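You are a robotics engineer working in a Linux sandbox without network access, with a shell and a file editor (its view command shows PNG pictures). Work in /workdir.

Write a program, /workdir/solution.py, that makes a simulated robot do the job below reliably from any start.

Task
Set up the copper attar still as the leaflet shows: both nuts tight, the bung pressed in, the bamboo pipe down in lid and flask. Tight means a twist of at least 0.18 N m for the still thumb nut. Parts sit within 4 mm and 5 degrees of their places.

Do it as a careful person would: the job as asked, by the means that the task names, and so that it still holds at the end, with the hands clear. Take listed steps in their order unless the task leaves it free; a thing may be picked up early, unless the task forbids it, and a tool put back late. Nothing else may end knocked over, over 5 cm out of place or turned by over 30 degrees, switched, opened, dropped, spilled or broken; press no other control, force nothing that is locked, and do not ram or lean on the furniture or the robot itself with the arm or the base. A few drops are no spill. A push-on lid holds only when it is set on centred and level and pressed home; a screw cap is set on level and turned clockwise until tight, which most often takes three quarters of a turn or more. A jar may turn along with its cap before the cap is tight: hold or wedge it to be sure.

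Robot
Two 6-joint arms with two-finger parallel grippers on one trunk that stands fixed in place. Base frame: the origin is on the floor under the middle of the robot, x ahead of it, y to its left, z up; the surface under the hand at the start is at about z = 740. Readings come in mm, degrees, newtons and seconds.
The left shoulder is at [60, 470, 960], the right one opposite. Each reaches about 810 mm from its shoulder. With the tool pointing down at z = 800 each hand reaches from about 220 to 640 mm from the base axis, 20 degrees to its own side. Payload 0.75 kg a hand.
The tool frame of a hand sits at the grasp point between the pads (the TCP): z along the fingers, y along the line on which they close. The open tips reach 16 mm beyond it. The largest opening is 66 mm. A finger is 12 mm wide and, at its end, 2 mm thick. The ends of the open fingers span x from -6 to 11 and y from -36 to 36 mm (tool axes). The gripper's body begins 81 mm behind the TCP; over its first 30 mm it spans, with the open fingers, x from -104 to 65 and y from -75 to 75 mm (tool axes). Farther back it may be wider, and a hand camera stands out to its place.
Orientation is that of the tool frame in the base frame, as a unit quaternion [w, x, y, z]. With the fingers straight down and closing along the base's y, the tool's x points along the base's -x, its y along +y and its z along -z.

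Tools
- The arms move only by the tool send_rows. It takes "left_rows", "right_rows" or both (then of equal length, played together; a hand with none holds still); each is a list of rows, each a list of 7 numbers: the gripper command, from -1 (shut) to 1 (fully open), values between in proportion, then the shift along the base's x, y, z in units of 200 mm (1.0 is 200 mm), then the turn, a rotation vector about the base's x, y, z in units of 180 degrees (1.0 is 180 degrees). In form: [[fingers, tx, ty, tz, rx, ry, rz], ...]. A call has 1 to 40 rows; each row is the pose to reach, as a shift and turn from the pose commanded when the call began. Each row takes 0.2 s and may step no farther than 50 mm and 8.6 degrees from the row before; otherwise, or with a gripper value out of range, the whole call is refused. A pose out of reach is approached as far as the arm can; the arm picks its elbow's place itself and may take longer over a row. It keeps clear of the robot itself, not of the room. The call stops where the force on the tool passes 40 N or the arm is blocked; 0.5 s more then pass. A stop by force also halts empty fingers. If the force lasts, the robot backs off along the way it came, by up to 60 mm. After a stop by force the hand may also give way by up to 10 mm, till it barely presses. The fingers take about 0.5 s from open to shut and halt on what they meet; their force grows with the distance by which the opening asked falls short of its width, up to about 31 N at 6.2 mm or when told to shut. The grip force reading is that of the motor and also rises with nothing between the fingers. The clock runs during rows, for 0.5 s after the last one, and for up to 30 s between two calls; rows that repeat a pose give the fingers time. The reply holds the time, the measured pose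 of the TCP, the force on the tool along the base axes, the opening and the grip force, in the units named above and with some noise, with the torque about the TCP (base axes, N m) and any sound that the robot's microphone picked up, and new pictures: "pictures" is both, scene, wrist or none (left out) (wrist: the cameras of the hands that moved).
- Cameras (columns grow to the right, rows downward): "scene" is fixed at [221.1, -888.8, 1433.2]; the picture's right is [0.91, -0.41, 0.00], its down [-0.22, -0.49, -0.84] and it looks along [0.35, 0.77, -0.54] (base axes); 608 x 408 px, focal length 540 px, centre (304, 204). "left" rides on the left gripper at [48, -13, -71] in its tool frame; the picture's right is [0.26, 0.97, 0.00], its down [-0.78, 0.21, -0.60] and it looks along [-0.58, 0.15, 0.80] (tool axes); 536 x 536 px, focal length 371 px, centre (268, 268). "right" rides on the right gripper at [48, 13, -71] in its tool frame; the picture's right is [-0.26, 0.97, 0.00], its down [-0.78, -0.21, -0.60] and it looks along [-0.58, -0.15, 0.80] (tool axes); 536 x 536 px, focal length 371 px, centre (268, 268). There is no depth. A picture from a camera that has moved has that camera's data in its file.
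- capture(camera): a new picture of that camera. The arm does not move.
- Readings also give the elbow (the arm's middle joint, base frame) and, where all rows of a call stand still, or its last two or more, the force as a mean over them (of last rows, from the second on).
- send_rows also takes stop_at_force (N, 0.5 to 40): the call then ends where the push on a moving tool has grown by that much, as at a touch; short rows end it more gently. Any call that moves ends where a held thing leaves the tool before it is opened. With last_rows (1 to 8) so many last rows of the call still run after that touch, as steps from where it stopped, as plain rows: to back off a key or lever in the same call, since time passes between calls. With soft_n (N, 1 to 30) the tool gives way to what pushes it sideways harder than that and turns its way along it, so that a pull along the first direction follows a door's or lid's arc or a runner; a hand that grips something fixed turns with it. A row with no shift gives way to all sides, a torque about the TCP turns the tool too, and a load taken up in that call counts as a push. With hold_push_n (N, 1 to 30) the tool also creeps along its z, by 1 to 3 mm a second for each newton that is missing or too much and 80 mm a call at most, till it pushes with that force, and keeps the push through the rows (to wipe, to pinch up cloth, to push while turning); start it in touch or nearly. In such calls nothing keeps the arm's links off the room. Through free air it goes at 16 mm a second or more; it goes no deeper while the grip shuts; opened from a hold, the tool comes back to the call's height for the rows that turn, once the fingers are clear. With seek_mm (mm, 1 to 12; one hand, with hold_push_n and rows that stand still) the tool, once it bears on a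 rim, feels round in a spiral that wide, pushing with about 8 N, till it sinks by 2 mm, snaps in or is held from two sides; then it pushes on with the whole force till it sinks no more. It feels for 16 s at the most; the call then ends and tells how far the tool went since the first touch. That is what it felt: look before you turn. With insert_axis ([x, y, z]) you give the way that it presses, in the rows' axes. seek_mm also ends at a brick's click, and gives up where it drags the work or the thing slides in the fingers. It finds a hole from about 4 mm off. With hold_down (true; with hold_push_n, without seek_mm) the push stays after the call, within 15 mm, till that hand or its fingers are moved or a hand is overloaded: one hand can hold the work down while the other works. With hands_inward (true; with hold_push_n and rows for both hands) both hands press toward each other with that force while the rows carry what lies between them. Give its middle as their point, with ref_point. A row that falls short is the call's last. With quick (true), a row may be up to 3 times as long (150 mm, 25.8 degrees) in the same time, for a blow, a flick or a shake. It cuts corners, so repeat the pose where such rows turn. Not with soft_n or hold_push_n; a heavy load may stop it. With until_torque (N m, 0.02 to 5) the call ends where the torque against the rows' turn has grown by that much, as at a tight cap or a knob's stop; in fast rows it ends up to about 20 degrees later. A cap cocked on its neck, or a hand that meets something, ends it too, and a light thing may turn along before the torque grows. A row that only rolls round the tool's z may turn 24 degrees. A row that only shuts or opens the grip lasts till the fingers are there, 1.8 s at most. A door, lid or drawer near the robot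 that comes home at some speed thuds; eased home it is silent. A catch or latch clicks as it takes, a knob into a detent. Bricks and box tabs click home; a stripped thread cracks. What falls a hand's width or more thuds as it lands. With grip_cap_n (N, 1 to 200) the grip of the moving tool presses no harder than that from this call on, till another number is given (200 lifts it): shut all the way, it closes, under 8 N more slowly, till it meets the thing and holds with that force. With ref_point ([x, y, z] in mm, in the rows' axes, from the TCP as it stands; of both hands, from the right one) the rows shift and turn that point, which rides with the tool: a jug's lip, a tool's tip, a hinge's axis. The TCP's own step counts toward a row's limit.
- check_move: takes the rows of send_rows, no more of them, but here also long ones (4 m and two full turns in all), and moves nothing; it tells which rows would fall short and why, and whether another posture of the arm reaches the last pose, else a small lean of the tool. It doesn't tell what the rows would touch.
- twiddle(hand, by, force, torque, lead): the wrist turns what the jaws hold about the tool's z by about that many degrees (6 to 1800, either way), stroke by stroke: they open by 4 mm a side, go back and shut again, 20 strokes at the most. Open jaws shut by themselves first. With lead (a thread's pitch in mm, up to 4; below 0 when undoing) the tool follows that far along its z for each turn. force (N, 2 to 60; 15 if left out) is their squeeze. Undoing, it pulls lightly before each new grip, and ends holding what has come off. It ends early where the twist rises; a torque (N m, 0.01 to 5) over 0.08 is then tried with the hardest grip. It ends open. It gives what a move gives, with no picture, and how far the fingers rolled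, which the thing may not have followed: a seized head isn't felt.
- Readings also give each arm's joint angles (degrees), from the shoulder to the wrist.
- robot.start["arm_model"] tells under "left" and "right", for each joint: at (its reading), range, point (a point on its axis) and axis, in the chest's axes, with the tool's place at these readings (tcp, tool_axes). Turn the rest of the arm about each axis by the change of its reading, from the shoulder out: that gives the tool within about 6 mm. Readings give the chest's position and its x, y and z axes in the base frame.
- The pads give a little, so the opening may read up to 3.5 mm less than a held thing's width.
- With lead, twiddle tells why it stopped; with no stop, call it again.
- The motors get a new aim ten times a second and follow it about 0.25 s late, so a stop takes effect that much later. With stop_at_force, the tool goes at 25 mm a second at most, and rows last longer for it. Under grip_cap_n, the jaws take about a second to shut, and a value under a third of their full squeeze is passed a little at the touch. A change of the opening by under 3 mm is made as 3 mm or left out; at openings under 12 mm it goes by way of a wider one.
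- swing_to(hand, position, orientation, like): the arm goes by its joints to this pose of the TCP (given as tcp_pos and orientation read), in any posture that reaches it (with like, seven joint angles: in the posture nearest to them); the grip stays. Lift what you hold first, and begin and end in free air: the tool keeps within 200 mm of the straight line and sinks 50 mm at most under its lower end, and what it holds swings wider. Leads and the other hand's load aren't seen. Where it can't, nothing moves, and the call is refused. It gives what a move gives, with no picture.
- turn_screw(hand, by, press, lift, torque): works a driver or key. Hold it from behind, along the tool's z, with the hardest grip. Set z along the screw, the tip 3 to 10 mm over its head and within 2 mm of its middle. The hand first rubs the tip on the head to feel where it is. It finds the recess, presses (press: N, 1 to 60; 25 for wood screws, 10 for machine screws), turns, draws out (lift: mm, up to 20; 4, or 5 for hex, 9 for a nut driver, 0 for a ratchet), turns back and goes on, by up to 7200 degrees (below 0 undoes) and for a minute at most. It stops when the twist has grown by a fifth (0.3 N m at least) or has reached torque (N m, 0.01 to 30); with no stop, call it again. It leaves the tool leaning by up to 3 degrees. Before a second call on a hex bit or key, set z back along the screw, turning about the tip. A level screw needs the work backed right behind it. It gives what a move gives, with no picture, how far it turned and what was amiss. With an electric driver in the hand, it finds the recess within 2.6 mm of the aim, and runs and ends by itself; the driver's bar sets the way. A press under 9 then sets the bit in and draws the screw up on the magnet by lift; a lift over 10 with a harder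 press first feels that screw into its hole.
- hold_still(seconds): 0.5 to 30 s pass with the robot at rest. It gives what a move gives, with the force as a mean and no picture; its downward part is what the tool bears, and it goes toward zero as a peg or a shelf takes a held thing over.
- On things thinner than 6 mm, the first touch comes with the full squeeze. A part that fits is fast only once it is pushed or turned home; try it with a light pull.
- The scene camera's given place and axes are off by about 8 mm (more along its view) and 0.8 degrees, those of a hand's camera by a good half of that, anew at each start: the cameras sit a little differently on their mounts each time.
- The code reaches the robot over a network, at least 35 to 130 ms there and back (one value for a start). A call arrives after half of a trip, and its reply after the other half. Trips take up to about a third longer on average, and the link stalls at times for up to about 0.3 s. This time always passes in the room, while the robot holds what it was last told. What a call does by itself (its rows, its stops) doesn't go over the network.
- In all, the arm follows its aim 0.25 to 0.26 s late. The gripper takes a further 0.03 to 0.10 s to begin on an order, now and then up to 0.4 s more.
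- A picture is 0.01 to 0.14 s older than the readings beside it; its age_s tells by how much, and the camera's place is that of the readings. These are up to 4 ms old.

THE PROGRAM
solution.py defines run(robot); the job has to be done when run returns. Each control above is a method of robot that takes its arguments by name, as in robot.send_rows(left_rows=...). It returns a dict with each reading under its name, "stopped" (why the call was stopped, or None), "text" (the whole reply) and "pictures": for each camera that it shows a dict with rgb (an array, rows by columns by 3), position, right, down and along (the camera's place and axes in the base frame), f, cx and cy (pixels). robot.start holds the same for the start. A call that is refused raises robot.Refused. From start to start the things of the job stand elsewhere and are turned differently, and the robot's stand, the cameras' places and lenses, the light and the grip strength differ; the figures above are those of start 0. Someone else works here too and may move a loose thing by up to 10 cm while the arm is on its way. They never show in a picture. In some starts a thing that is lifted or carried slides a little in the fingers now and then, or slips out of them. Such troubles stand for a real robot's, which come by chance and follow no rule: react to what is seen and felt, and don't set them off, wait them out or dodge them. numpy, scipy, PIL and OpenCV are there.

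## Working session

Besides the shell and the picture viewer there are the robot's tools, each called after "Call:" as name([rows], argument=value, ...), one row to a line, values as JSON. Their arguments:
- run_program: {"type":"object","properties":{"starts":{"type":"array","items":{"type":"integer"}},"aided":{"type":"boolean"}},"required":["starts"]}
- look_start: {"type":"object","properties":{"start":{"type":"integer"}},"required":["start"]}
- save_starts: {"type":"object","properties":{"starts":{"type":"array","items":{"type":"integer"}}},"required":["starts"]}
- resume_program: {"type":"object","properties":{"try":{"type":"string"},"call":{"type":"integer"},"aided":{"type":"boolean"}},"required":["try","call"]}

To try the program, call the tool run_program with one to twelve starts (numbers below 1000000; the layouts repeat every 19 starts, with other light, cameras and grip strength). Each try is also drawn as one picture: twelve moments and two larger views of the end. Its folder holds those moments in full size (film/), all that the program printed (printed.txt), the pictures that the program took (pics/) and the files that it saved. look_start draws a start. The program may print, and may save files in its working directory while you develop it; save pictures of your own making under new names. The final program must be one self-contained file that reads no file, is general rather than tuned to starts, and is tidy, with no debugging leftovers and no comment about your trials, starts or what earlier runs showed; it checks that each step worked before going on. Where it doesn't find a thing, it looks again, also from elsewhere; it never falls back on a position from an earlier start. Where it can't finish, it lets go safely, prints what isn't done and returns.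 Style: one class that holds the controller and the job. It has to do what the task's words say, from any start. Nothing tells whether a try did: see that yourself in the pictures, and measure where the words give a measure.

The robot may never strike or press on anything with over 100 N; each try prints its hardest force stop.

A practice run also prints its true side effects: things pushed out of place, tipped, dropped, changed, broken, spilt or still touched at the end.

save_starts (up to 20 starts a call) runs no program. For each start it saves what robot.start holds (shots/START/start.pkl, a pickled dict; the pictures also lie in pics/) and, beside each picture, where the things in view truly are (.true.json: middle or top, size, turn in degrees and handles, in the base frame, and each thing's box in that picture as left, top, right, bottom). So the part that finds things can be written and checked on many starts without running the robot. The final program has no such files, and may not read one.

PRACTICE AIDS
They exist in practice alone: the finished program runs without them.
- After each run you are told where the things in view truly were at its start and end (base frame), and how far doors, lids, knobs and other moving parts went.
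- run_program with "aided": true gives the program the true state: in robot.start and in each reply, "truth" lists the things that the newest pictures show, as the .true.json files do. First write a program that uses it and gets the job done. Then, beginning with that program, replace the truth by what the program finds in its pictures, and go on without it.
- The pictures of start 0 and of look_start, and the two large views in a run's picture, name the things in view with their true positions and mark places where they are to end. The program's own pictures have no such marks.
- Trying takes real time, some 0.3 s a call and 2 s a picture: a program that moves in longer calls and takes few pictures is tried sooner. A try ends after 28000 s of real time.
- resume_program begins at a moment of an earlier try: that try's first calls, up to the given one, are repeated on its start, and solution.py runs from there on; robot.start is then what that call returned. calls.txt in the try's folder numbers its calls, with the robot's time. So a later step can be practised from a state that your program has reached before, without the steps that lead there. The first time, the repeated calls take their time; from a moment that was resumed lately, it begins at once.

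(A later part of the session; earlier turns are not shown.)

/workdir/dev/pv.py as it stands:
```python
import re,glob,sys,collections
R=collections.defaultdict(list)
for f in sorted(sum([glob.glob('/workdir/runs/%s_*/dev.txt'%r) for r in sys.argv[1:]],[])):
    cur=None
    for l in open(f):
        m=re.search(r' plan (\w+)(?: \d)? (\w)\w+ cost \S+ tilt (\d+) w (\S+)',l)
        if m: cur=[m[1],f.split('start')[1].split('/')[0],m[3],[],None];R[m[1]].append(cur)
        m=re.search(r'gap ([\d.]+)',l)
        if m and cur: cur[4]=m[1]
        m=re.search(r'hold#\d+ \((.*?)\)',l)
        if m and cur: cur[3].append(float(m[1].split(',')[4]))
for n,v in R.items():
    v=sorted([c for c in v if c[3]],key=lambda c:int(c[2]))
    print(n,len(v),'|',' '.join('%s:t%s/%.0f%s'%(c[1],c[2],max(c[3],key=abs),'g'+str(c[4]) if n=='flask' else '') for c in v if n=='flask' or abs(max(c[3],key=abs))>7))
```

```bash
cd /workdir; cat src/a_*.py src/e_*.py src/d_*.py
```

```text
"""Sets up the copper attar still with two arms and their hand cameras.

Lengths are in mm and angles in degrees; a pose is a 4x4 matrix in the base frame.
The arms first calibrate themselves on the parts that they see. Each part is then
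found by its outline, gripped, measured in the fingers, set in its place and checked.
"""
import contextlib
import itertools
from types import SimpleNamespace as Record

import cv2
import numpy as np
from scipy.optimize import least_squares
from scipy.spatial.distance import cdist
from scipy.spatial.transform import Rotation

# ---------------------------------------------------------------- poses

X, Y, Z = 0, 1, 2
SAME = np.eye(4)
UP = np.array([0.0, 0.0, 1.0])
TABLE = 740.0


def shift(x=0.0, y=0.0, z=0.0):
    pose = np.eye(4)
    pose[:3, 3] = x, y, z
    return pose


def turn(axis, degrees):
    """A turn about a coordinate axis; an array of angles gives an array of poses."""
    angle = np.radians(degrees)
    pose = np.tile(SAME, np.shape(angle) + (1, 1))
    i, j = (axis + 1) % 3, (axis + 2) % 3
    pose[..., i, i] = pose[..., j, j] = np.cos(angle)
    pose[..., j, i] = np.sin(angle)
    pose[..., i, j] = -np.sin(angle)
    return pose


def motion(six):
    """The pose for a shift and a rotation vector."""
    pose = shift(*six[:3])
    pose[:3, :3] = cv2.Rodrigues(np.radians(six[3:]))[0]
    return pose


def about(point, move):
    """The same move, with its turn made round a point."""
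    return shift(*point) @ move @ shift(*np.negative(point))


def rotation_vector(pose):
    return Rotation.from_matrix(pose[..., :3, :3]).as_rotvec(degrees=True)


def difference(goal, start):
    """The shift and rotation vector, in base axes, that lead from start to goal."""
    return np.r_[goal[:3, 3] - start[:3, 3], rotation_vector(goal @ inverse(start))]


def inverse(pose):
    return np.linalg.inv(pose)


def apply(pose, points):
    return np.asarray(points, float) @ pose[:3, :3].T + pose[:3, 3]


def length(vectors):
    return np.linalg.norm(vectors, axis=-1)


def unit(vectors):
    return vectors / np.maximum(length(vectors), 1e-9)[..., None]


def steps_between(first, last):
    return np.linspace(first, last, abs(last - first) + 1).round().astype(int)


def lean(pose):
    return np.degrees(np.arccos(np.clip(pose[..., 2, 2], -1, 1)))


def heading(pose):
    return np.degrees(np.arctan2(pose[1, 0] - pose[0, 1], pose[0, 0] + pose[1, 1]))


# ---------------------------------------------------------------- the arms

DOWN = turn(Y, 180)
JOINT_AXES = (Z, Y, Y, Z, Y, Z)
UPPER_ARM, ELBOW_OFFSET, FOREARM, HAND = 300.0, 60.0, 300.0, 199.7
LINKS = (SAME, shift(ELBOW_OFFSET, 0, UPPER_ARM), shift(z=FOREARM), SAME, shift(z=HAND), SAME)
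JOINT_LOW = np.array([-170, -100, 27, -165, 14, -170])
JOINT_HIGH = np.array([170, 69, 172, 165, 123, 170])
JOINT_STIFFNESS = np.array([750, 4600, 3960, 1360, 650, 180.0])  # N mm a degree
MOST_TRIM = np.array([4, 3, 4, 5, 5, 5])
# How far the readings may be off: the joints' zeros, the arm's foot, the fingers on the wrist.
ARM_ERROR_SPREAD = np.array([1, 1, 1, 3, 3, 3, 4, 4, 1.5, 0.6, 0.6, 0.1, 0.4, 0.3, 0.5, 0.1, 0.2, 0.1])


def shoulder(side):
    return np.array([60.0, 470.0 * side, 960.0])


def joint_frames(side, joints):
    """The frames of the six joints, then that of the tool."""
    frames = [shift(*shoulder(side))]
    for axis, angle, link in zip(JOINT_AXES, joints, LINKS):
        frames.append(frames[-1] @ turn(axis, angle) @ link)
    return frames


def tool_pose(side, joints):
    return joint_frames(side, joints)[-1]


def frame_screws(frame):
    """The motions, as seen at the base's origin, for a mm along and a degree round a frame's axes."""
    axes = frame[:3, :3].T
    return np.vstack([np.c_[axes, 0 * axes], np.radians(np.c_[np.cross(frame[:3, 3], axes), axes])])


def joint_screws(side, joints):
    frames = zip(joint_frames(side, joints), JOINT_AXES)
    return np.array([frame_screws(frame)[3 + axis] for frame, axis in frames])


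def joint_angles(side, pose, least_elbow=0.0):
    """Elbow-up joint angles for tool poses; beyond reach, the arm falls short along its own length."""
    wrist = pose[..., :3, 3] - HAND * pose[..., :3, 2] - shoulder(side)
    upper = np.hypot(UPPER_ARM, ELBOW_OFFSET)
    kink = np.arctan2(ELBOW_OFFSET, UPPER_ARM)
    cosine = (length(wrist) ** 2 - upper ** 2 - FOREARM ** 2) / (2 * upper * FOREARM)
    bend = np.maximum(np.arccos(np.clip(cosine, -1, 1)), np.radians(least_elbow) - kink)
    pitch = np.arctan2(length(wrist[..., :2]), wrist[..., 2]) - kink
    pitch = pitch - np.arctan2(FOREARM * np.sin(bend), upper + FOREARM * np.cos(bend))
    arm = np.degrees([np.arctan2(wrist[..., 1], wrist[..., 0]), pitch, bend + kink])
    rest = turn(Y, -arm[1] - arm[2]) @ turn(Z, -arm[0]) @ pose
    twist = np.degrees(np.arctan2(rest[..., 1, 2], rest[..., 0, 2]))
    roll = np.degrees(np.arctan2(rest[..., 2, 1], -rest[..., 2, 0]))
    return np.stack([*arm, twist, lean(rest), roll], axis=-1)


def servo_lag(joints):
    """How far each joint sags under the arm's weight, and how far friction holds it back."""
    lever = np.sin(np.radians([joints[1] + 11.3, joints[1] + joints[2], sum(joints[[1, 2, 4]])]))
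    sag = np.array([0, lever @ (0.93, 1.08, 0.42) - 0.5, 0.63, 0, 0.3 * lever[2], 0])
    return sag, np.array([0.25, 0.44 + 0.46 * lever[0], min(0.5, joints[2] / 130), 0.15, 0.15, 0.4])


def reach_pose(side, swing, radius, height, tilt, yaw):
    """A tool pose in the arm's own terms: swung inward, tilted outward, turned about itself."""
    base = shift(*shoulder(side)[:2]) @ turn(Z, -side * swing) @ shift(radius, 0, height)
    return base @ turn(Y, -tilt) @ turn(Z, side * yaw) @ DOWN


# ---------------------------------------------------------------- the job

# Arm poses, as reach_pose takes them.
PARKED = (-10, 270, 1090, 0, 0)
FACING_WALL = ((0, 540, 1080, 52, 0), (12, 520, 1130, 58, 0), (-12, 520, 1130, 58, 0))
SURVEY = ((0, 520, 1120, 20, -150), (30, 480, 960, 25, -150), (10, 460, 1120, 20, -130),
          (-15, 240, 1080, -15, -60), (10, 260, 1060, -15, 20), (60, 220, 1120, -10, 10),
          (50, 400, 960, 0, -20), (70, 420, 1080, -15, 70), (50, 560, 1040, 40, 120),
          (10, 600, 1100, 35, 150))
LANDMARKS = ("stove", "lid", "pot", "tub", "flask", "basket", "ring")
NUTS = ("nut 1", "nut 2")
KNOB = 11.3 * UP
STANDS_AT = {"pipe": (12,), "nut 1": (0, 10), "nut 2": (0, 10)}

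# The share of an outline that has to agree with the pictures.
SEEN, SURE = 0.45, 0.7

# How freely a fit may shift and turn a thing, along and about x, y and z.
SLIDING = np.array([60, 60, 0, 0, 0, 30.0])
PERCHED = np.array([0, 0, 5, 0, 0, 0.0])
TUMBLING = np.array([20, 20, 10, 40, 40, 40.0])
IN_FINGERS = np.array([2, 0.7, 2, 3, 6, 5.0])
IN_SEAT = np.array([4, 4, 4, 4, 4, 4.0])
ON_STUD = np.array([3, 3, 2, 1, 1, 0.0])
ROCKED = np.array([2, 4, 2, 1, 12, 2.0])
NUDGED = np.array([4, 4, 1, 0.5, 0.5, 2])


def grip(tips, width, on=SAME, spare=7.0, cost=0.0, rake=0.0):
    """A place to hold a part: the height of the fingertips in a frame on it, and its width between them.

    With rake, the hand stays that far to one side, and the farther finger draws the part in.
    """
    return Record(at=on @ shift(0, rake, tips), width=width, opening=width + 2 * (spare + abs(rake)), cost=cost, rake=rake)


PIPE_BAR = shift(z=91.8) @ turn(Y, 10.5)
GRIPS = dict(
    burner=[grip(8, 43.5, spare=5), grip(21.5, 17, spare=5, cost=2)],
    pot=[grip(82, 15, shift(y=54 * s)) for s in BOTH],
    sieve=[grip(68, 9.6), grip(73, 9.6, cost=3)],
    basket=[grip(45, 19), grip(49, 19, spare=5, cost=3)],
    ring=[grip(1.5, 10.8, shift(y=55.6 * s), spare=5) for s in BOTH],
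    lid=[grip(35, 26)],
    nut=[grip(7.5, 25.5, spare=5),
         *(grip(tips, 25.5, turn(X, -skew * s), spare=4, cost=12 + skew, rake=16 * s)
           for s in BOTH for tips, skew in ((10, 2), (11.2, 8), (12.5, 9)))],
    tub=[grip(tips, 3.2, shift(0, 55.7 * s, 44) @ turn(X, -7.5 * s), cost=tips / 2) for s in BOTH for tips in (0, 9)],
    flask=[grip(98, 29.5, spare=9)],
    bung=[grip(13.5, 34, spare=6)],
    pipe=[grip(-9, 16, PIPE_BAR @ shift(x) @ turn(X, roll) @ turn(Z, flip), 15, x / 10 + abs(roll) / 8)
          for x in (0, 40) for roll in (-40, -20, 0, 20, 40) for flip in (0, 180)])
GRIP_TILTS = np.arange(-70, 71, 5)
GRIP_YAWS = np.arange(0, 360, 10)
RIGHTING_COST = 30


def seat(base, at, gate, play, top=None, keys=((0, 0, 0),), short=0.0, proud=0.0, sunk=0.0):
    """Where a part belongs on another.

    Gate and top are heights over that place: at the gate the part's key points thread in, with
    so much play, and below the top it can't come in sideways. It is let go short of the place
    where the fingers can't follow it down; it may stand proud till it is screwed or pressed home,
    or be sunk by its own weight.
    """
    return Record(base=base, at=at, gate=gate, play=play, top=top or gate, keys=np.array(keys, float),
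                  short=short, proud=proud, sunk=sunk)


LUGS = np.array([(0, 70 * s, 30) for s in BOTH])
# The leaflet's steps, in their order.
SEATS = {
    "burner": seat("stove", shift(FIRE_X, 0, 15), 4.5, 2, top=80, short=1.5),
    "pot": seat("stove", shift(FIRE_X - 1.2, 0, 55), 12, 2.5, top=35, keys=LUGS),
    "sieve": seat("pot", shift(z=4), 78, 3, top=110),
    "basket": seat("sieve", shift(z=20.3), 70, 3, top=90),
    "ring": seat("pot", shift(z=93.2), 6.5, 1.4, top=20, short=4.2),
    "lid": seat("pot", shift(z=101.2), 20, 1, keys=[(0, STUD_Y * s, 0) for s in BOTH]),
    "nut 1": seat("pot", shift(0, STUD_Y, 104.2), 17, 1, short=6.5, proud=9),
    "nut 2": seat("pot", shift(0, -STUD_Y, 104.2), 17, 1, short=6.5, proud=9),
    "tub": seat("stove", shift(TUB_X + 1.2, 0, 14), 7, 2),
    "flask": seat("tub", shift(1.2, 0, 4), 6.5, 2, top=60),
    "bung": seat("flask", shift(z=113.2), 12, 1, proud=6),
    "pipe": seat("bung", shift(0.7, 0, 2) @ turn(Y, -0.7), 22, 1.6, keys=[(LEG_X, 0, 0), (-LEG_X, 0, 56)], sunk=4.5)}
# The bung has no stop for the pipe, which stays level only if spout and bung are this far apart.
SPAN = 2 * LEG_X + 4
# Parts that shift as one once they are in place.
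STACKS = (("pot", "sieve", "basket", "ring", *NUTS), ("flask", "bung"))
HOVER, CRUISING = 20, TABLE + 155
ATTEMPTS = 6
PRESS_FORCE = 32
FINGERTIPS = np.array([(3, 15 * s, 14) for s in BOTH])
HANGING = turn(Y, -0.8) @ DOWN @ shift(-3, 0, -13)  # the tool, with its wrist plumb over its pads
PITCH, TIGHT = 1.0, 0.18
EASY_TURNS, FEWEST_TURNS, MOST_TURNS = 5, 5.8, 10
STROKE_STEP, NUT_OPENING, NUT_SQUEEZE = 5, 34, 18


def grips_of(name):
    return GRIPS[name.split()[0]]


def grasps_of(name):
    """Every way to hold a part, by grip, tilt and yaw: the tool's pose on the part, and a cost."""
    alone, shape = shift(500, 0, TABLE + 300), shape_of(name)
    maps = height_maps([Record(shape=shape, pose=alone)] * (name != "pipe"))
    yaws = GRIP_YAWS[:1] if shape.period == 360 else GRIP_YAWS
    poses, costs = [], []
    for hold, tilt in itertools.product(grips_of(name), GRIP_TILTS):
        slant = np.radians(min(abs(tilt), 60))
        pad = shift(z=3 * np.cos(slant) + 5.5 * np.sin(slant))
        poses.append(turn(Z, yaws) @ hold.at @ pad @ turn(Y, -tilt) @ HANGING)
        costs.append(hold.cost + crowding(maps, alone @ poses[-1], body_points(0), hold.opening))
    layout = (-1, len(GRIP_TILTS), len(yaws))
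    return np.reshape(poses, layout + (4, 4)), np.reshape(costs, layout)


def crowding(maps, poses, body, opening):
    """A cost for how near the hand comes to things at each pose."""
    for_body = {-4: np.inf, -2: 90, 0: 30, 2: 10, 4: 4, 6: 1.5, 10: 0.5, 16: 0}
    for_fingers = {-4: np.inf, -2: 50, 0: 8, 2: 3, 4: 1, 6: 0.4, 10: 0.1, 16: 0}
    margins = zip(clearance(maps, carried(poses, body)), clearance(maps, carried(poses, finger_points(opening)), False))
    return np.array([for_body[a] + for_fingers[b] for a, b in margins])


def best_by_symmetry(costs, period):
    """For each grasp, the least cost among those that the part's symmetry makes the same."""
    step = max(period // 10, 1)
    return np.min([np.roll(costs, k, axis=-1) for k in range(0, len(GRIP_YAWS), step)], axis=0)


# ---------------------------------------------------------------- free room

CELL = 2.0
MAP_CORNER, MAP_CELLS = np.array([-100.0, -900.0]), np.array([560, 900])
MARGINS = (0, 2, 4, 6, 10, 16)
STAND_EDGE = np.array([178, 0, 836])


def box_points(x, y, z, step):
    """Points all over a box's surface."""
    ticks = [np.linspace(low, high, 2 + int((high - low) / step)) for low, high in (x, y, z)]
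    grid = np.stack(np.meshgrid(*ticks, indexing="ij"), axis=-1)
    surface = np.ones(grid.shape[:3], bool)
    surface[1:-1, 1:-1, 1:-1] = False
    return grid[surface]


def body_blocks(side):
    """The gripper's rail, housing, bracket, wrist and camera, in the tool frame."""
    boxes = (((-24, 16), (-75, 75), (-111, -80)), ((-36, 30), (-52, 52), (-111, -83)),
             ((-95, -35), (-42, 42), (-140, -89)), ((-106, -95), (-42, 42), (-140, -100)),
             ((-42, 42), (-42, 42), (-240, -111)))
    lens = turn(Z, -15 * side) @ shift(49.7, 0, -71) @ turn(Y, -37)
    return [*(block(UNSEEN, *box) for box in boxes), block(UNSEEN, (-8, 8), (-8, 8), (-20, -3), lens)]


def body_points(side):
    return np.vstack([apply(piece.at, box_points(*piece.bounds, 12)) for piece in body_blocks(side)])


HAND_SHAPE = solid(360, *body_blocks(1), body_blocks(-1)[-1])
FOREARM_SHAPE = solid(0, tube(UNSEEN, 0, 55, -FOREARM, 30))
FINGER_SHAPE = solid(360, *(block(UNSEEN, (-4 - 0.35 * back, 9 + 0.22 * back), (0.1 * back, 5 + 0.45 * back),
                                  (16 - back, 8 - back)) for back in range(0, 80, 8)))


def finger_points(gap):
    points = []
    for z in range(16, -72, -3):
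        x0, x1, y0, y1 = (np.interp(-z, *np.array([(-s[0], s[k]) for s in FINGER]).T) for k in (1, 2, 3, 4))
        points += itertools.product(np.linspace(x0, x1, 4), np.linspace(y0, y1, 3) + gap / 2, [z])
    return np.vstack([points, np.multiply(points, (1, -1, 1))])


def map_cells(points):
    cells = np.clip(((points[..., :2] - MAP_CORNER) / CELL + 0.5).astype(int), 0, MAP_CELLS - 1)
    return cells[..., 0], cells[..., 1]


def height_maps(things):
    """The height of everything on the table, widened by each of the margins."""
    heights = np.full(MAP_CELLS, TABLE, np.float32)
    heights[:map_cells(STAND_EDGE)[X]] = STAND_EDGE[Z]
    for side in BOTH:
        cv2.circle(heights, [int(c) for c in map_cells(shoulder(side))[::-1]], int(85 / CELL), TABLE + 160, -1)
    for thing in things:
        points = apply(thing.pose, thing.shape.points)
        ticks = [CELL * np.arange(points[:, k].min() // CELL, points[:, k].max() / CELL) for k in (X, Y)]
        tops = np.stack(np.meshgrid(*ticks, TABLE + 500), axis=-1).reshape(-1, 3)
        tops[:, Z] -= first_hit(thing, tops, np.broadcast_to(unit(np.array([1e-4, 1e-4, -1])), tops.shape))
        points = np.vstack([points, tops])
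        np.maximum.at(heights, map_cells(points), points[:, Z])
    kernels = (cv2.getStructuringElement(cv2.MORPH_ELLIPSE, (2 * int(m / CELL) + 1,) * 2) for m in MARGINS)
    return [cv2.dilate(heights, kernel) for kernel in kernels]


def distance_from(things):
    """A map of how far each spot is from what is surely table: all that lies between the things on it."""
    points = np.vstack([apply(thing.pose, thing.shape.points) for thing in things])
    hull = cv2.convexHull(np.stack(map_cells(points)[::-1], axis=-1).astype(np.int32))
    return CELL * cv2.distanceTransform(cv2.fillConvexPoly(np.ones(MAP_CELLS, np.uint8), hull, 0), cv2.DIST_L2, 5)


def carried(poses, points):
    """Points of the tool frame at each of several tool poses."""
    return points @ poses[:, :3, :3].transpose(0, 2, 1) + poses[:, None, :3, 3]


def clearance(maps, clouds, upward=True):
    """For each cloud of points, the widest margin that it keeps (-2: it grazes something; -4: it hits it)."""
    cells = map_cells(clouds)
    kept = np.where((clouds[..., Z] > maps[0][cells] - 3).all(axis=1), -2, -4)
    for margin, heights in zip(MARGINS, maps):
        kept[(clouds[..., Z] > heights[cells] + margin * upward).all(axis=1)] = margin
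    return kept


def forearm_points(poses, joints):
    """Points along the underside of the forearm, for each pose."""
    frames = turn(Z, joints[:, 0]) @ turn(Y, joints[:, 1] + joints[:, 2])
    frames[:, :3, 3] = poses[:, :3, 3] - HAND * poses[:, :3, 2]
    return carried(frames, np.array([(35, y, -z) for y in (-30, -10, 10, 30) for z in range(40, 300, 20)]))


def joint_room(joints):
    """How far the joints stay from the nearest of their limits."""
    return np.minimum(joints - JOINT_LOW, JOINT_HIGH - joints).min(axis=-1)
```

```bash
cd /workdir; cat src/g_*.py
```

```text
    # ------------------------------------------------------------ seeing

    def photograph(self, arm):
        picture = self.robot.capture(camera=arm.name)["pictures"][arm.name]
        if arm.mount is None:
            arm.mount = arm.nominal = inverse(self.read_pose(arm)) @ camera_pose(picture)
        joints = joint_angles(arm.side, camera_pose(picture) @ inverse(arm.nominal))
        view = Record(arm=arm, joints=joints, gap=self.reading(arm, "finger_gap"), rgb=picture["rgb"],
                      lens=np.array([picture["f"], picture["cx"] - 0.5, picture["cy"] - 0.5]),
                      blinds=self.limbs(self.other(arm)), distances={})
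        if arm.grey is not None:
            self.develop(view)
        return view

    @staticmethod
    def develop(view):
        """Adds what the searches work on; the colour flags are 0 where the fingers hide the scene."""
        view.image = cv2.GaussianBlur(16 * np.sqrt(view.rgb.astype(np.float32)), (0, 0), 0.7)
        view.flags = colour_flags(view.rgb, view.arm.grey) * ~finger_mask(view.arm.mount, view)

    def camera(self, view):
        return self.tool(view.arm, view.joints) @ view.arm.mount

    def calibrate_camera(self, arm):
        """Finds how the camera sits on the hand, from the fingers against the wall."""
        fits = []
        for place in FACING_WALL:
            self.travel(arm, reach_pose(arm.side, *place))
            views = []
            for opening in (20, 43, 66):
                self.set_fingers(arm, opening)
                views.append(self.photograph(arm))
            fits.append(fit_mount(views, arm.mount))
            if fits[-1][1] > 0.85:
                break
        arm.mount = max(fits, key=lambda fit: fit[1])[0]
        arm.lens, arm.window = views[-1].lens, np.uint8(~finger_mask(arm.mount, views[-1]))

    def survey(self, arm, aside=0):
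        """Pictures of the arm's half of the table, from many sides."""
        views = []
        for swing, *place in SURVEY:
            pose = reach_pose(arm.side, swing + aside, *place)[None]
            if self.hand_clearance(arm, self.free_room(), pose, self.solve(arm, pose))[0] == MARGINS[-1]:
                arm.opening = 66
                self.travel(arm, pose[0])
                views.append(self.photograph(arm))
        return views

    def edges_in(self, view, name, border=-4):
        """The points of a thing's outline that a picture should show, a few pixels apart."""
        thing, camera = self.things[name], self.camera(view)
        eye, turned_by = camera[:3, 3], thing.pose[:3, :3].T
        points, tangents, outward, colours, rim = outline(thing.shape, apply(inverse(thing.pose), eye))
        points = apply(thing.pose, points)
        local = apply(inverse(camera), points)
        pixels, scale = project(view.lens, local), view.lens[0] / np.maximum(local[:, Z], 1)
        use = (local[:, Z] > 20) & (abs(pixels - view.lens[1:]) < view.lens[1:] + border).all(axis=1)
        use = np.flatnonzero(use & (np.arange(len(use)) * 0.618 % 1 < scale * EDGE_STEP / 2.5))
        if border < 0 and len(use):
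            use = use[sample(view.flags, pixels[use, None])[:, 0] > 0]
        for other in (*self.things.values(), *view.blinds):
            to_eye = eye - points[use]
            use = use[first_hit(other, points[use], unit(to_eye)) > length(to_eye)]
        normals = edge_normals(view.lens, local[use], tangents[use] @ turned_by @ camera[:3, :3])
        inward = -(normals * local[use, :2]).sum(axis=1) / local[use, Z]
        slopes = np.c_[normals, inward] @ camera[:3, :3].T * scale[use, None]
        sign = np.where((slopes * (outward[use] @ turned_by)).sum(axis=1) < 0, -1, 1)[:, None]
        return Record(points=points[use], pixels=pixels[use], normals=normals * sign, slopes=slopes * sign,
                      colours=colours[use], rim=rim[use], scale=scale[use], count=len(use))

    def match(self, view, name, reach):
        """How far the picture's edges lie from a thing's outline, and the weight of each finding."""
        seen = self.edges_in(view, name, reach if reach > 10 else -4)
        if seen.count < 8:
            return seen, np.zeros(seen.count), np.zeros(seen.count)
        if reach > 10:
            moved, score = best_shift(view.flags, seen, reach)
            return seen, seen.normals @ moved, np.full(seen.count, max(score - 0.2, 0) / seen.count)
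        offsets, found = find_edges(view.image, seen.pixels, seen.normals, reach, 5, view.flags, seen.colours)
        return seen, offsets, found * np.where(seen.rim, 1, 0.5) / (2 + 0.5 * seen.scale ** 2)

    def agreement(self, views, *names):
        """The share of the things' outlines that the pictures show where they should be."""
        agreeing, total = 0, 5
        for view, name in itertools.product(views, names):
            seen, offsets, weights = self.match(view, name, 4)
            worth = np.where(seen.rim, 1, 0.3)
            agreeing += worth[(weights > 0) & (abs(offsets) < 0.8 + 0.5 * seen.scale)].sum()
            total += worth.sum()
        return agreeing / total

    def group(self, names, spread, frame=None):
        """Things that a fit moves as one, by about this spread along and round the frame's axes."""
        first = self.things[names[0]]
        if frame is None:
            frame = shift(*apply(first.pose, first.shape.middle))
            spread = spread * (1, 1, 1, 1, 1, first.shape.period > 0 or lean(first.pose) > 15)
        return Record(names=names, spread=np.array(spread, float), frame=frame)

    def fit(self, views, groups, reaches, calibrate=False):
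        """Moves groups of things, and if asked the arms' errors, till outlines lie on the pictures' edges."""
        spread = np.concatenate([ARM_ERROR_SPREAD * calibrate] * 2 + [group.spread for group in groups])
        state = np.zeros(len(spread))
        state[:36] = np.concatenate([arm.error / ARM_ERROR_SPREAD for arm in self.arms])
        for reach in reaches:
            rows = []
            for view, (k, group) in itertools.product(views, enumerate(groups)):
                arm, first = view.arm, 18 * (view.arm.side < 0)
                screws = np.vstack([joint_screws(arm.side, view.joints + arm.error[:6]),
                                    frame_screws(shift(*shoulder(arm.side))),
                                    frame_screws(self.tool(arm, view.joints))])
                for name in group.names:
                    seen, offsets, weights = self.match(view, name, reach)
                    pull = np.c_[seen.slopes, np.cross(seen.points, seen.slopes)]
                    slopes = np.zeros((seen.count, len(spread)))
                    slopes[:, first:first + 18] = -pull @ screws.T
                    slopes[:, 36 + 6 * k:42 + 6 * k] = pull @ frame_screws(group.frame).T
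                    rows.append((slopes * spread, offsets, weights))
            step = robust_step(*map(np.concatenate, zip(*rows)), state, max(0.6, reach / 5))
            state += step
            step *= spread
            for arm, change in zip(self.arms, step[:36].reshape(2, 18)):
                arm.error = arm.error + change
                arm.foot, arm.tip = about(shoulder(arm.side), motion(arm.error[6:12])), motion(arm.error[12:])
            for group, change in zip(groups, step[36:].reshape(-1, 6)):
                moved = group.frame @ motion(change) @ inverse(group.frame)
                group.frame = moved @ group.frame
                for name in group.names:
                    self.things[name].pose = moved @ self.things[name].pose

    def strays(self, view, name, poses, limit):
        """For each of many poses, how far a thing's outline strays from the picture's edges."""
        seen = self.edges_in(view, name)
        if seen.count < 8:
            return 0
        use = np.arange(0, seen.count, 1 + seen.count // 160)
        own = apply(inverse(self.things[name].pose), seen.points[use])
        pixels = project(view.lens, carried(inverse(self.camera(view)) @ poses, own))
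        column, row = np.clip(pixels + 0.5, 0, len(view.rgb) - 1).astype(int).transpose(2, 0, 1)
        facing = np.round(np.arctan2(*seen.normals[use].T[::-1]) * 8 / np.pi).astype(int) % 8
        apart = np.zeros(row.shape)
        for colours in set(seen.colours[use]):
            if colours not in view.distances:
                view.distances[colours] = edge_distances(view, colours)
            those = seen.colours[use] == colours
            apart[:, those] = view.distances[colours][facing[those], row[:, those], column[:, those]]
        costs = np.where(sample(view.flags, pixels) > 0, np.minimum(apart / (1.5 + limit * seen.scale[use]), 1), 0.7)
        return costs @ np.where(seen.rim[use], 1, 0.5)

    def hunt(self, views, group):
        """Searches widely round a group's pose, in ever narrower rounds of random trials."""
        chance, kept = np.random.default_rng(0), np.zeros((30, 6))
        starts = {name: self.things[name].pose for name in group.names}
        for width in 0.65 ** np.arange(8):
            trials = np.vstack([kept, np.repeat(kept, 80, axis=0) + chance.normal(size=(2400, 6)) * width])
            moves = np.tile(SAME, (len(trials), 1, 1))
            moves[:, :3, 3] = trials[:, :3] * group.spread[:3]
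            moves[:, :3, :3] = Rotation.from_rotvec(trials[:, 3:] * group.spread[3:], degrees=True).as_matrix()
            moves = group.frame @ moves @ inverse(group.frame)
            costs = length(trials) + sum(self.strays(view, name, moves @ starts[name], 6 * width)
                                         for view in views for name in starts)
            kept = trials[np.argsort(costs)[:30]]
            for name, start in starts.items():
                self.things[name].pose = moves[costs.argmin()] @ start

    def refit(self, views, names, spread, frame=None):
        """Fits things that have probably stayed put, but may have moved as one; tells how well they then show."""
        def place(poses):
            for name, pose in zip(names, poses):
                self.things[name].pose = pose

        starts, results = [self.things[name].pose for name in names], []
        for freedom in (0.1, 1, 3):
            place(starts)
            if freedom >= 1:
                self.hunt(views, self.group(names, spread * freedom, frame))
            self.fit(views, [self.group(names, spread * 0.15, frame)], (4, 3, 3))
            results.append((self.agreement(views, *names) - 0.03 * min(freedom, 2),
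                            [self.things[name].pose for name in names]))
            score, poses = max(results, key=lambda result: result[0])
            if freedom >= 1 and score > SURE - 0.1:
                break
        DEBUG and print("  " + names[0], [round(float(r[0]), 2) for r in results], end="")
        place(poses)
        return score

    def suppose(self, name, pose):
        self.things[name] = Record(shape=shape_of(name), pose=pose)

    def likely_poses(self, views, name, attitudes, count):
        """Where on the table the pictures' colours fit a thing's ground plan, in any of the attitudes."""
        shape, layers = shape_of(name), {}
        cameras = [inverse(self.camera(view)) for view in views]
        yaws = turn(Z, np.arange(0, shape.period or 1, 5))
        poses = [yaw @ attitude for attitude in attitudes for yaw in yaws]
        best, which = np.zeros(VOTE_CELLS, np.float32), np.zeros(VOTE_CELLS, int)
        for k, pose in enumerate(poses):
            score = np.zeros(VOTE_CELLS, np.float32)
            marks = plan_marks(shape, pose)
            for colour, height, inside, outside in marks:
                if (colour, height) not in layers:
                    layers[colour, height] = colour_layer(views, cameras, colour, TABLE + height)
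                for (i, j), add in ((inside, np.add), (outside, np.subtract)):
                    add(score, layers[colour, height][i:i + VOTE_CELLS[0], j:j + VOTE_CELLS[1]], out=score)
            score /= len(marks)
            which[score > best] = k
            best = np.maximum(best, score)
        peaks = np.argwhere((best == cv2.dilate(best, np.ones((9, 9), np.uint8))) & (best > 0.06))
        peaks = sorted(peaks, key=lambda peak: -best[tuple(peak)])[:count]
        return [shift(*VOTE_CORNER + VOTE_CELL * peak, TABLE) @ poses[which[tuple(peak)]] for peak in peaks]

    def find_landmark(self, views, name):
        """A rough place for a large thing, from pictures whose cameras may be degrees off."""
        guesses = []
        for view in views[::2]:
            guesses += [pose for pose in self.likely_poses([view], name, [SAME], 1)
                        if all(length(difference(pose, guess)) > 40 for guess in guesses)]

        def support(pose):
            self.suppose(name, pose)
            scores = (best_shift(view.flags, self.edges_in(view, name, 50), 50)[1] for view in views)
            return 0 if self.overlaps(name, 0.5) else sum(score ** 2 for score in scores)

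        if guesses:
            self.suppose(name, max(guesses, key=support))

    def overlaps(self, name, share):
        """Whether a thing's middle is nearer to another's than this share of their sizes."""
        thing = self.things[name]
        return any(length((apply(other.pose, other.shape.middle) - apply(thing.pose, thing.shape.middle))[:2])
                   < share * 2 * min(other.shape.radius, thing.shape.radius)
                   for other in self.things.values() if other is not thing)

    def calibrate_arms(self, views):
        """Finds the joints' true zeros, as those with which all pictures agree on the landmarks."""
        for arm in self.arms:
            own = [view for view in views if view.arm is arm]
            table = [(x, y, TABLE) for x in range(260, 640, 12) for y in range(-560, 561, 12)]
            greys = np.vstack([sample(view.rgb * ~finger_mask(arm.mount, view)[..., None],
                                      project(view.lens, apply(inverse(self.camera(view)), table))[None])[0]
                               for view in own])
            arm.grey = table_grey(greys[greys.min(axis=1) > 0])
            for view in own:
                self.develop(view)
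        for name in LANDMARKS:
            self.find_landmark(views, name)
        self.fit(views, [self.group([name], SLIDING) for name in self.things], (60, 30, 14, 8, 5), calibrate=True)

    def is_twin(self, name):
        """Whether a nut has been taken for the other one."""
        knobs = [apply(self.things[nut].pose, KNOB) for nut in NUTS if nut in self.things]
        return name in NUTS and len(knobs) == 2 and length(knobs[0] - knobs[1]) < 10

    def best_pose(self, views, name, guesses, spread, reaches, enough=1.0):
        """Fits a thing from each guess and keeps the best; tells how well that agrees with the pictures."""
        best, best_pose = 0.0, None
        for guess in guesses:
            self.suppose(name, guess)
            before, score = -1.0, 0.25
            while score > before + 0.05:
                self.fit(views, [self.group([name], spread)], reaches)
                before, score = score, self.agreement(views, name)
                if score > SURE:
                    break
            if self.is_twin(name):
                score = 0.0
            if best_pose is None or score > best:
                best, best_pose = score, self.things[name].pose
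            if best > enough:
                break
        if best_pose is not None:
            self.suppose(name, best_pose)
        return best

    def best_views(self, views, name):
        return sorted(views, key=lambda view: -self.edges_in(view, name).count)[:4]

    def lying_poses(self, views, name, spots):
        """The ways in which a part may lie close to any of these poses, the likeliest first, going by edges."""
        shape, found = shape_of(name), []
        steps = np.linspace(-0.7, 0.7, 17) * shape.radius
        shifts = np.array([shift(x, y) for x in steps for y in steps])
        for spot in spots:
            self.suppose(name, spot)
            showing = self.best_views(views, name)
            place = shift(*apply(spot, shape.middle)[:2], apply(spot, shape.points)[:, Z].min())
            for yaw, attitude in itertools.product(range(0, shape.period or 1, 10), tipped_attitudes(shape)):
                self.suppose(name, place @ turn(Z, yaw) @ attitude)
                poses = shifts @ self.things[name].pose
                costs = sum(self.strays(view, name, poses, shape.radius / 10) for view in showing) + np.zeros(len(poses))
                found.append((costs.min() - np.median(costs), poses[costs.argmin()]))
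        return [pose for _, pose in sorted(found, key=lambda pair: pair[0])]

    def find_attitude(self, views, name):
        """Tries a nut that may have tipped over every way up, where it lies."""
        thing, views = self.things[name], self.best_views(views, name)
        tips = [SAME, turn(Y, 180)] + [turn(Z, yaw) @ turn(Y, tilt) for tilt in (47, 95) for yaw in range(0, 360, 45)]
        for _ in range(2):
            knob = apply(self.things[name].pose, KNOB)
            guesses = [shift(*knob) @ tip @ shift(*-KNOB) for tip in tips]
            score = self.best_pose(views, name, guesses, TUMBLING, (12, 7, 5, 3))
            if length(apply(self.things[name].pose, KNOB) - knob) < 3:
                break
        if lean(self.things[name].pose) > 15:
            return score
        middle = apply(self.things[name].pose, thing.shape.middle)
        return self.best_pose(views, name, [shift(*middle - thing.shape.middle)], SLIDING + PERCHED, (4, 3))

    def find(self, views, name, fallen=False):
        """Searches the pictures for a thing anywhere on the table; tells whether it was found."""
        self.things.pop(name, None)
        heights, shape, results = self.free_room()[0], shape_of(name), [(0.0, SAME)]

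        def has_room(pose):
            cloud = apply(pose, shape.points)
            return (self.outlying[map_cells(cloud)].min() < 80 and cloud[:, Z].min() > TABLE - 8
                    and (cloud[:, Z] < heights[map_cells(cloud)] - 5).mean() < 0.3)

        def places(attitudes, count):
            return list(filter(has_room, self.likely_poses(views, name, attitudes, 200)))[:count]

        def attempt(guesses, spread, reaches):
            for guess in guesses:
                score = self.best_pose(views, name, [guess], spread, reaches)
                if name in NUTS and score > 0.2:
                    score = self.find_attitude(views, name)
                results.append((score * (1 if has_room(self.things[name].pose) else 0.6), self.things[name].pose))
                if results[-1][0] > SURE:
                    return True
            return False

        flips = turn(Z, [0, 180] if shape.period == 360 else [0])
        standing = places([shift(z=z) for z in STANDS_AT.get(name, (0,))], 4 if name in NUTS else 8)
        upright = [pose @ flip for pose in standing for flip in flips]
        if not attempt(upright, SLIDING + PERCHED * (name in NUTS), (8, 4)) and fallen:
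            spots = [spot for height in (0, PLATE)
                     for spot in places([shift(z=height) @ pose for pose in (SAME, *tipped_attitudes(shape))], 4)]
            # Tilted steel mirrors the table, so that its colour doesn't tell where it is.
            anywhere = [shift(x, y, TABLE) for x in range(190, 830, 70) for y in range(-665, 666, 70)] * (name == "sieve")
            lying = filter(has_room, self.lying_poses(views, name, [*spots, *filter(has_room, anywhere)]))
            attempt([*itertools.islice(lying, 12), *spots], TUMBLING, (10, 7, 4))
        score, pose = max(results, key=lambda result: result[0])
        self.suppose(name, pose)
        if score < SEEN:
            del self.things[name]
        return score >= SEEN

    def viewpoints(self, arm, name, taken, elevation, farther):
        """Tool poses from which the arm can look at a thing, and how much each would show."""
        thing = self.things[name]
        middle = apply(thing.pose, thing.shape.middle)
        ahead = middle - shoulder(arm.side)
        facing = shift(*middle) @ turn(Z, np.degrees(np.arctan2(ahead[Y], ahead[X])))
        poses = np.array([facing @ turn(X, roll) @ turn(Y, -tilt) @ turn(Z, yaw) @ DOWN
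                          @ shift(*-apply(arm.mount, np.multiply(sight, distance + farther + thing.shape.radius)))
                          for roll in (-20, 0, 20) for tilt in (-20, 0, 15, 30, 45)
                          for yaw in (-150, -100, -60, -30, 0, 30, 60, 100, 150)
                          for distance in (120, 170, 260) for sight in (UP, (0, -0.28, 0.96))])
        joints = self.solve(arm, poses)
        poses, joints = poses[joint_room(joints) > 0], joints[joint_room(joints) > 0]
        if not len(poses):
            return []
        eyes = (poses @ arm.mount)[:, :3, 3]
        points = apply(thing.pose, thing.shape.points[::1 + len(thing.shape.points) // 60])
        rays = unit(eyes[:, None] - points).reshape(-1, 3)
        shown = sample(arm.window, project(arm.lens, carried(inverse(poses @ arm.mount), points))).ravel() > 0
        for other in (*self.things.values(), *self.limbs(self.other(arm))):
            if other is not thing:
                shown &= np.isinf(first_hit(other, np.tile(points, (len(eyes), 1)), rays))
        directions = unit(eyes - middle)
        worth = shown.reshape(len(eyes), len(points)).mean(axis=1) - length(eyes - middle) / 700
        worth -= abs(directions[:, Z] - np.sin(np.radians(elevation))) + abs(joints - arm.aim).max(axis=1) / 1000
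        for view in taken:
            worth -= 0.5 * np.maximum(0, 1 - length(directions - unit(self.camera(view)[:3, 3] - middle)) / 0.9)
        maps = self.free_room(beside=self.other(arm) if self.other(arm).held else None)
        clear = self.hand_clearance(arm, maps, poses, joints) == MARGINS[-1]
        return [(value, arm, pose) for value, pose in zip(worth[clear], poses[clear])]

    def look_at(self, name, views, count=1, elevation=55, farther=0):
        """Adds close pictures of a thing's place, each from a new side."""
        for _ in range(count):
            choices = [choice for arm in self.arms if not arm.held
                       for choice in self.viewpoints(arm, name, views, elevation, farther)]
            if choices:
                _, arm, pose = max(choices, key=lambda choice: choice[0] - 0.1 * choice[1].parked)
                arm.opening = 66
                self.travel(arm, pose)
                views = views + [self.photograph(arm)]
        return views

    def take_stock(self):
        """Calibrates cameras and arms, and finds everything on the table."""
        views = []
        for arm in self.arms:
            self.swing(arm, self.solve(arm, reach_pose(arm.side, *PARKED)))
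        for arm in reversed(self.arms):
            self.calibrate_camera(arm)
            views += self.survey(arm)
        self.calibrate_arms(views)
        self.things = {}
        for name in [name for name in SHAPES if name != "nut"]:
            self.find(views, name)
        self.fit(views, [self.group([name], SLIDING) for name in self.things], (6, 4, 3), calibrate=True)
        for name in NUTS:
            self.find(views, name)
        missing = [name for name in ("stove", *SEATS) if name not in self.things]
        if missing:
            views += [view for arm in self.arms for view in self.survey(arm, 14)]
            for name in missing:
                self.find(views, name, fallen=name in SEATS)
        if "stove" not in self.things:
            raise RuntimeError("the stove isn't to be seen")
        self.outlying = distance_from([thing for name, thing in self.things.items() if name != "leaflet"])

    def look_closely(self, name):
        """Checks a thing's pose from two sides; tells whether it is there."""
        views = self.look_at(name, [], 2, 40)
        if name in NUTS and not self.near_seat(name):
            return self.find_attitude(views, name) > SEEN + 0.1
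        return self.refit(views, [name], IN_SEAT) > SEEN + 0.1

    def locate(self, name):
        """Finds a part again: where it was last, then round about, then on the whole table."""
        if name in self.things:
            if self.look_closely(name):
                return
            if self.find(self.look_at(name, [], 3, 70, 150), name, fallen=True) and self.look_closely(name):
                return
        self.searches += 1
        views = [view for arm in self.arms for view in self.survey(arm, 17 * self.searches % 29 - 10)]
        if not (self.find(views, name, fallen=True) and self.look_closely(name)):
            self.things.pop(name, None)
            raise RuntimeError(f"the {name} isn't to be seen")
```

```bash
cd /workdir; cat dev/hooks.py dev/x_all.py dev/x_r.py dev/ov.sh dev/tq.sh; cd dev; python3 pv.py 052 | tail -40
```

```text
# ---- dev hooks
import time as _t, pickle as _pk
DEBUG=True
np.set_printoptions(suppress=True,linewidth=200)
_N={'clay stove':'stove','spirit burner':'burner','still pot':'pot','steam sieve':'sieve','petal basket':'basket','sealing ring':'ring','still lid':'lid','cooling tub':'tub','receiver flask':'flask','bamboo pipe':'pipe','still thumb nut':'nut','cork bung':'bung','nut holder':'holder','pipe holder':'rack','leaflet':'leaflet'}
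def _f(a,n=1): return '('+','.join('%.*f'%(n,x) for x in a)+')'
_LOG=open('dev.txt','w')
_print=print
def print(*a,**k): _print(*a,**k,file=_LOG,flush=True)
def _state(b): return dict(arms=[dict(vars(a)) for a in b.arms],things={n:t.pose for n,t in b.things.items()},rest={k:v for k,v in vars(b).items() if k not in('arms','things','robot','reply')})
def save(b,tag):
    _pk.dump(_state(b),open('state_%s.pkl'%tag,'wb'));print('\n== saved',tag,'call',b.robot.n,'t=%d'%b.reply['time_s'],'cpu %d'%_t.process_time())
def restore(b,f):
    s=_pk.load(open(f,'rb'))
    for a,d in zip(b.arms,s['arms']): vars(a).update(d);a.body=body_points(a.side)
    for n,p in s['things'].items(): b.suppose(n,p)
    vars(b).update(s['rest'])
    for t in b.threads.values(): vars(t).setdefault('excess',0.0)
    if not b.outlying.any(): b.outlying=distance_from([Record(shape=shape_of(n),pose=p) for n,p in _pk.load(open(f[:f.rindex('/')]+'/state_insta_burner.pkl','rb'))['things'].items() if n!='leaflet'])
def _wrap(name,show):
    f=getattr(StillBuilder,name)
    def g(self,*a,**k):
        try: r=f(self,*a,**k)
        except RuntimeError:
            if name in('confirm','measure'): _snap(self,'FAIL '+name,2)
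            raise
        show(self,r,*a,**k);return r
    setattr(StillBuilder,name,g)
_last={}
_V=open('views.pkl','wb')
def _snap(b,tag,n=1):
    s=_state(b);s['rest'].pop('outlying');s['rest'].pop('ground',0)
    for a in s['arms']: a.pop('window');a.pop('body')
    _pk.dump((tag,b.robot.n,s,[(c,v.arm.name,v.joints,v.gap,v.lens,[x.pose for x in v.blinds]) for c,v in _last['v'][-n:]]),_V);_V.flush()
_wrap('photograph',lambda b,r,*a:_last.update(v=(_last.get('v',[])+[(b.robot.n,r)])[-4:]))
_wrap('agreement',lambda b,r,*a:_last.update(s=r))
_wrap('plan',lambda b,r,n,*a,**k:print(' plan',n,r.arm.name,'cost %.1f'%r.cost,'tilt %.0f'%lean(r.grasp@DOWN),'w',r.hold.width,'at',_f(b.things[n].pose[:3,3],0),'lean %.0f'%lean(b.things[n].pose),'' if r.spot is None else 'via'+_f(r.spot[:2,3],0)) or _last.update(g=r.grasp))
_wrap('confirm',lambda b,r,a,n:print('  confirm#%d %.2f'%(b.robot.n,_last['s']),end='') or _snap(b,'confirm '+n))
_wrap('pick',lambda b,r,n,p:print('  gap',b.reading(p.arm,'finger_gap')))
_P=shift(3,0,13)
_wrap('measure',lambda b,r,a,*k:print('  hold#%d'%(b.robot.n),_f(difference(inverse(_P)@a.in_hand@_last.get('g',inverse(a.in_hand))@_P,SAME))) or _snap(b,'hold '+a.held,2))
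_wrap('inspect',lambda b,r,n,*a:print('  inspect#%d %.2f'%(b.robot.n,_last['s']),r) or _snap(b,'inspect '+n,3))
def _sound(b,r,*a,**k):
    for k,v in b.reply.items():
        if 'sound' in k or 'heard' in k: print('  SOUND#%d'%b.robot.n,v)
_wrap('send',_sound)
def _tr(b,arm,*what):
    r=b.robot.capture(camera=arm.name);t=r.get('truth')
    if not t: return
    t=t['things'] if isinstance(t,dict) else t
    print('  truth',[(x['name'].split()[-1],_f(x['centre'],0),x.get('yaw'),x.get('tilt')) for x in t if any(w in x['name'] for w in what or('pot','thumb')) and 'holder' not in x['name']])
_wrap('see_pot',lambda b,r:_snap(b,'see_pot',2))
_persist=StillBuilder.persist
_skip=[None]
def _p(b,step,name):
    tag=step.__name__[:5]+'_'+name
    if _skip[0] and _skip[0]!=tag: return True
    _skip[0]=None
    save(b,tag);r=_persist(b,step,name)
    if name=='parts': print({n:_f(t.pose[:3,3],0) for n,t in b.things.items() if n in NUTS},[n for n in SHAPES if n not in b.things])
    return r
StillBuilder.persist=_p
_wrap('find',lambda b,r,v,n,**k:k and print('  find',n,r,_f(b.things[n].pose[:3,3]) if r else '','lean %d'%lean(b.things[n].pose) if r else ''))
_wrap('look_closely',lambda b,r,n:print('  close#%d'%b.robot.n,n,r,'%.2f'%_last['s']) or _snap(b,'close '+n,2))
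def resume(robot,d,tag,state=None):
    b=StillBuilder(Logged(robot));restore(b,'/workdir/runs/%s/state_%s.pkl'%(d,state or tag));_skip[0]=tag;return b
def _rep(b,tag):
    views=[b.photograph(a) for a in b.arms if not a.parked]
    for names in (['lid'],['flask','bung'],['pipe']): b.refit(views,names,IN_SEAT)
    s=inverse(b.things['stove'].pose);P=s@b.things['pipe'].pose
    print('\n',tag,'spout',_f(apply(s@b.things['lid'].pose,[0,0,50])),'foot',_f(b.on_stove('flask')),'bung',_f(b.on_stove('bung')),'short',_f(apply(P,[-LEG_X,0,56])),'long',_f(apply(P,[LEG_X,0,0])),'rot',_f(rotation_vector(P)))
ATTEMPTS=4
def run(robot):
    b=StillBuilder(Logged(robot));b.run()
import os
ATTEMPTS=4
def run(robot):
    b=resume(robot,'047_start15','clamp_lid');b.persist(b.clamp,'lid');b.persist(b.centre,'pot')
#!/bin/bash
for d in /workdir/runs/$1_*; do echo "--- $(basename $d) L$(( ${d##*start} % 19 )) SAT $(grep -o SAT $d/dev.txt | wc -l)"; awk '/== saved/{t=$3" "$4} /Setback|Not done|set up|thud|crack/{s=$0; sub(/.*Setback/,"Setback",s); sub(/.*SOUND/,"SOUND",s); print t": "substr(s,1,130)}' $d/dev.txt; done
for d in /workdir/runs/$1_*; do echo -n "${d##*start}: "; awk '/== saved clamp_lid/{p=1} /== saved centr/{p=0} p' $d/dev.txt | python3 -c "
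import sys,re,statistics as st
prev=None;o=[];A={}
for l in sys.stdin:
    m=re.search(r'\|([^|]*) end#(\d+) ([\d.]+) \[(.*?)\] ([\d.]+) \[(.*?)\]',l)
    if m:
        t=[float(x) for x in m[1].split() if re.fullmatch(r'-?[\d.]+',x)];n=float(m[3]);x=float(m[6].split()[0])
        k=min(A,key=lambda a:abs(a-x),default=None);k=x if k is None or abs(k-x)>50 else k
        A.setdefault(k,[]).extend(t);b=st.median(A[k])
        if t and (max(t)>b+0.09 or min(t)<0):
            if prev!=k: o.append('[x%.0f b%.2f]'%(k,b));prev=k
            o.append('%.2f:%s'%(n,','.join('%d'%round(100*(a-b)) for a in t[-3:])))
    if 'Setback' in l: o.append('SETBACK')
print(' '.join(o))
"; done
burner 13 | 
pot 12 | 72:t41/-20
sieve 11 | 
basket 11 | 
ring 9 | 
lid 9 | 
nut 27 | 
tub 11 | 
flask 12 | 106:t1/0g29.8 103:t4/1g30.0 97:t4/0g29.7 108:t6/-1g30.0 110:t9/0g29.9 72:t9/0g29.8 110:t14/0g29.4 99:t19/0g30.0 96:t31/-0g29.3 100:t34/29g30.1 100:t34/29g29.9 72:t61/-43g29.2
bung 9 | 
pipe 9 | 
```

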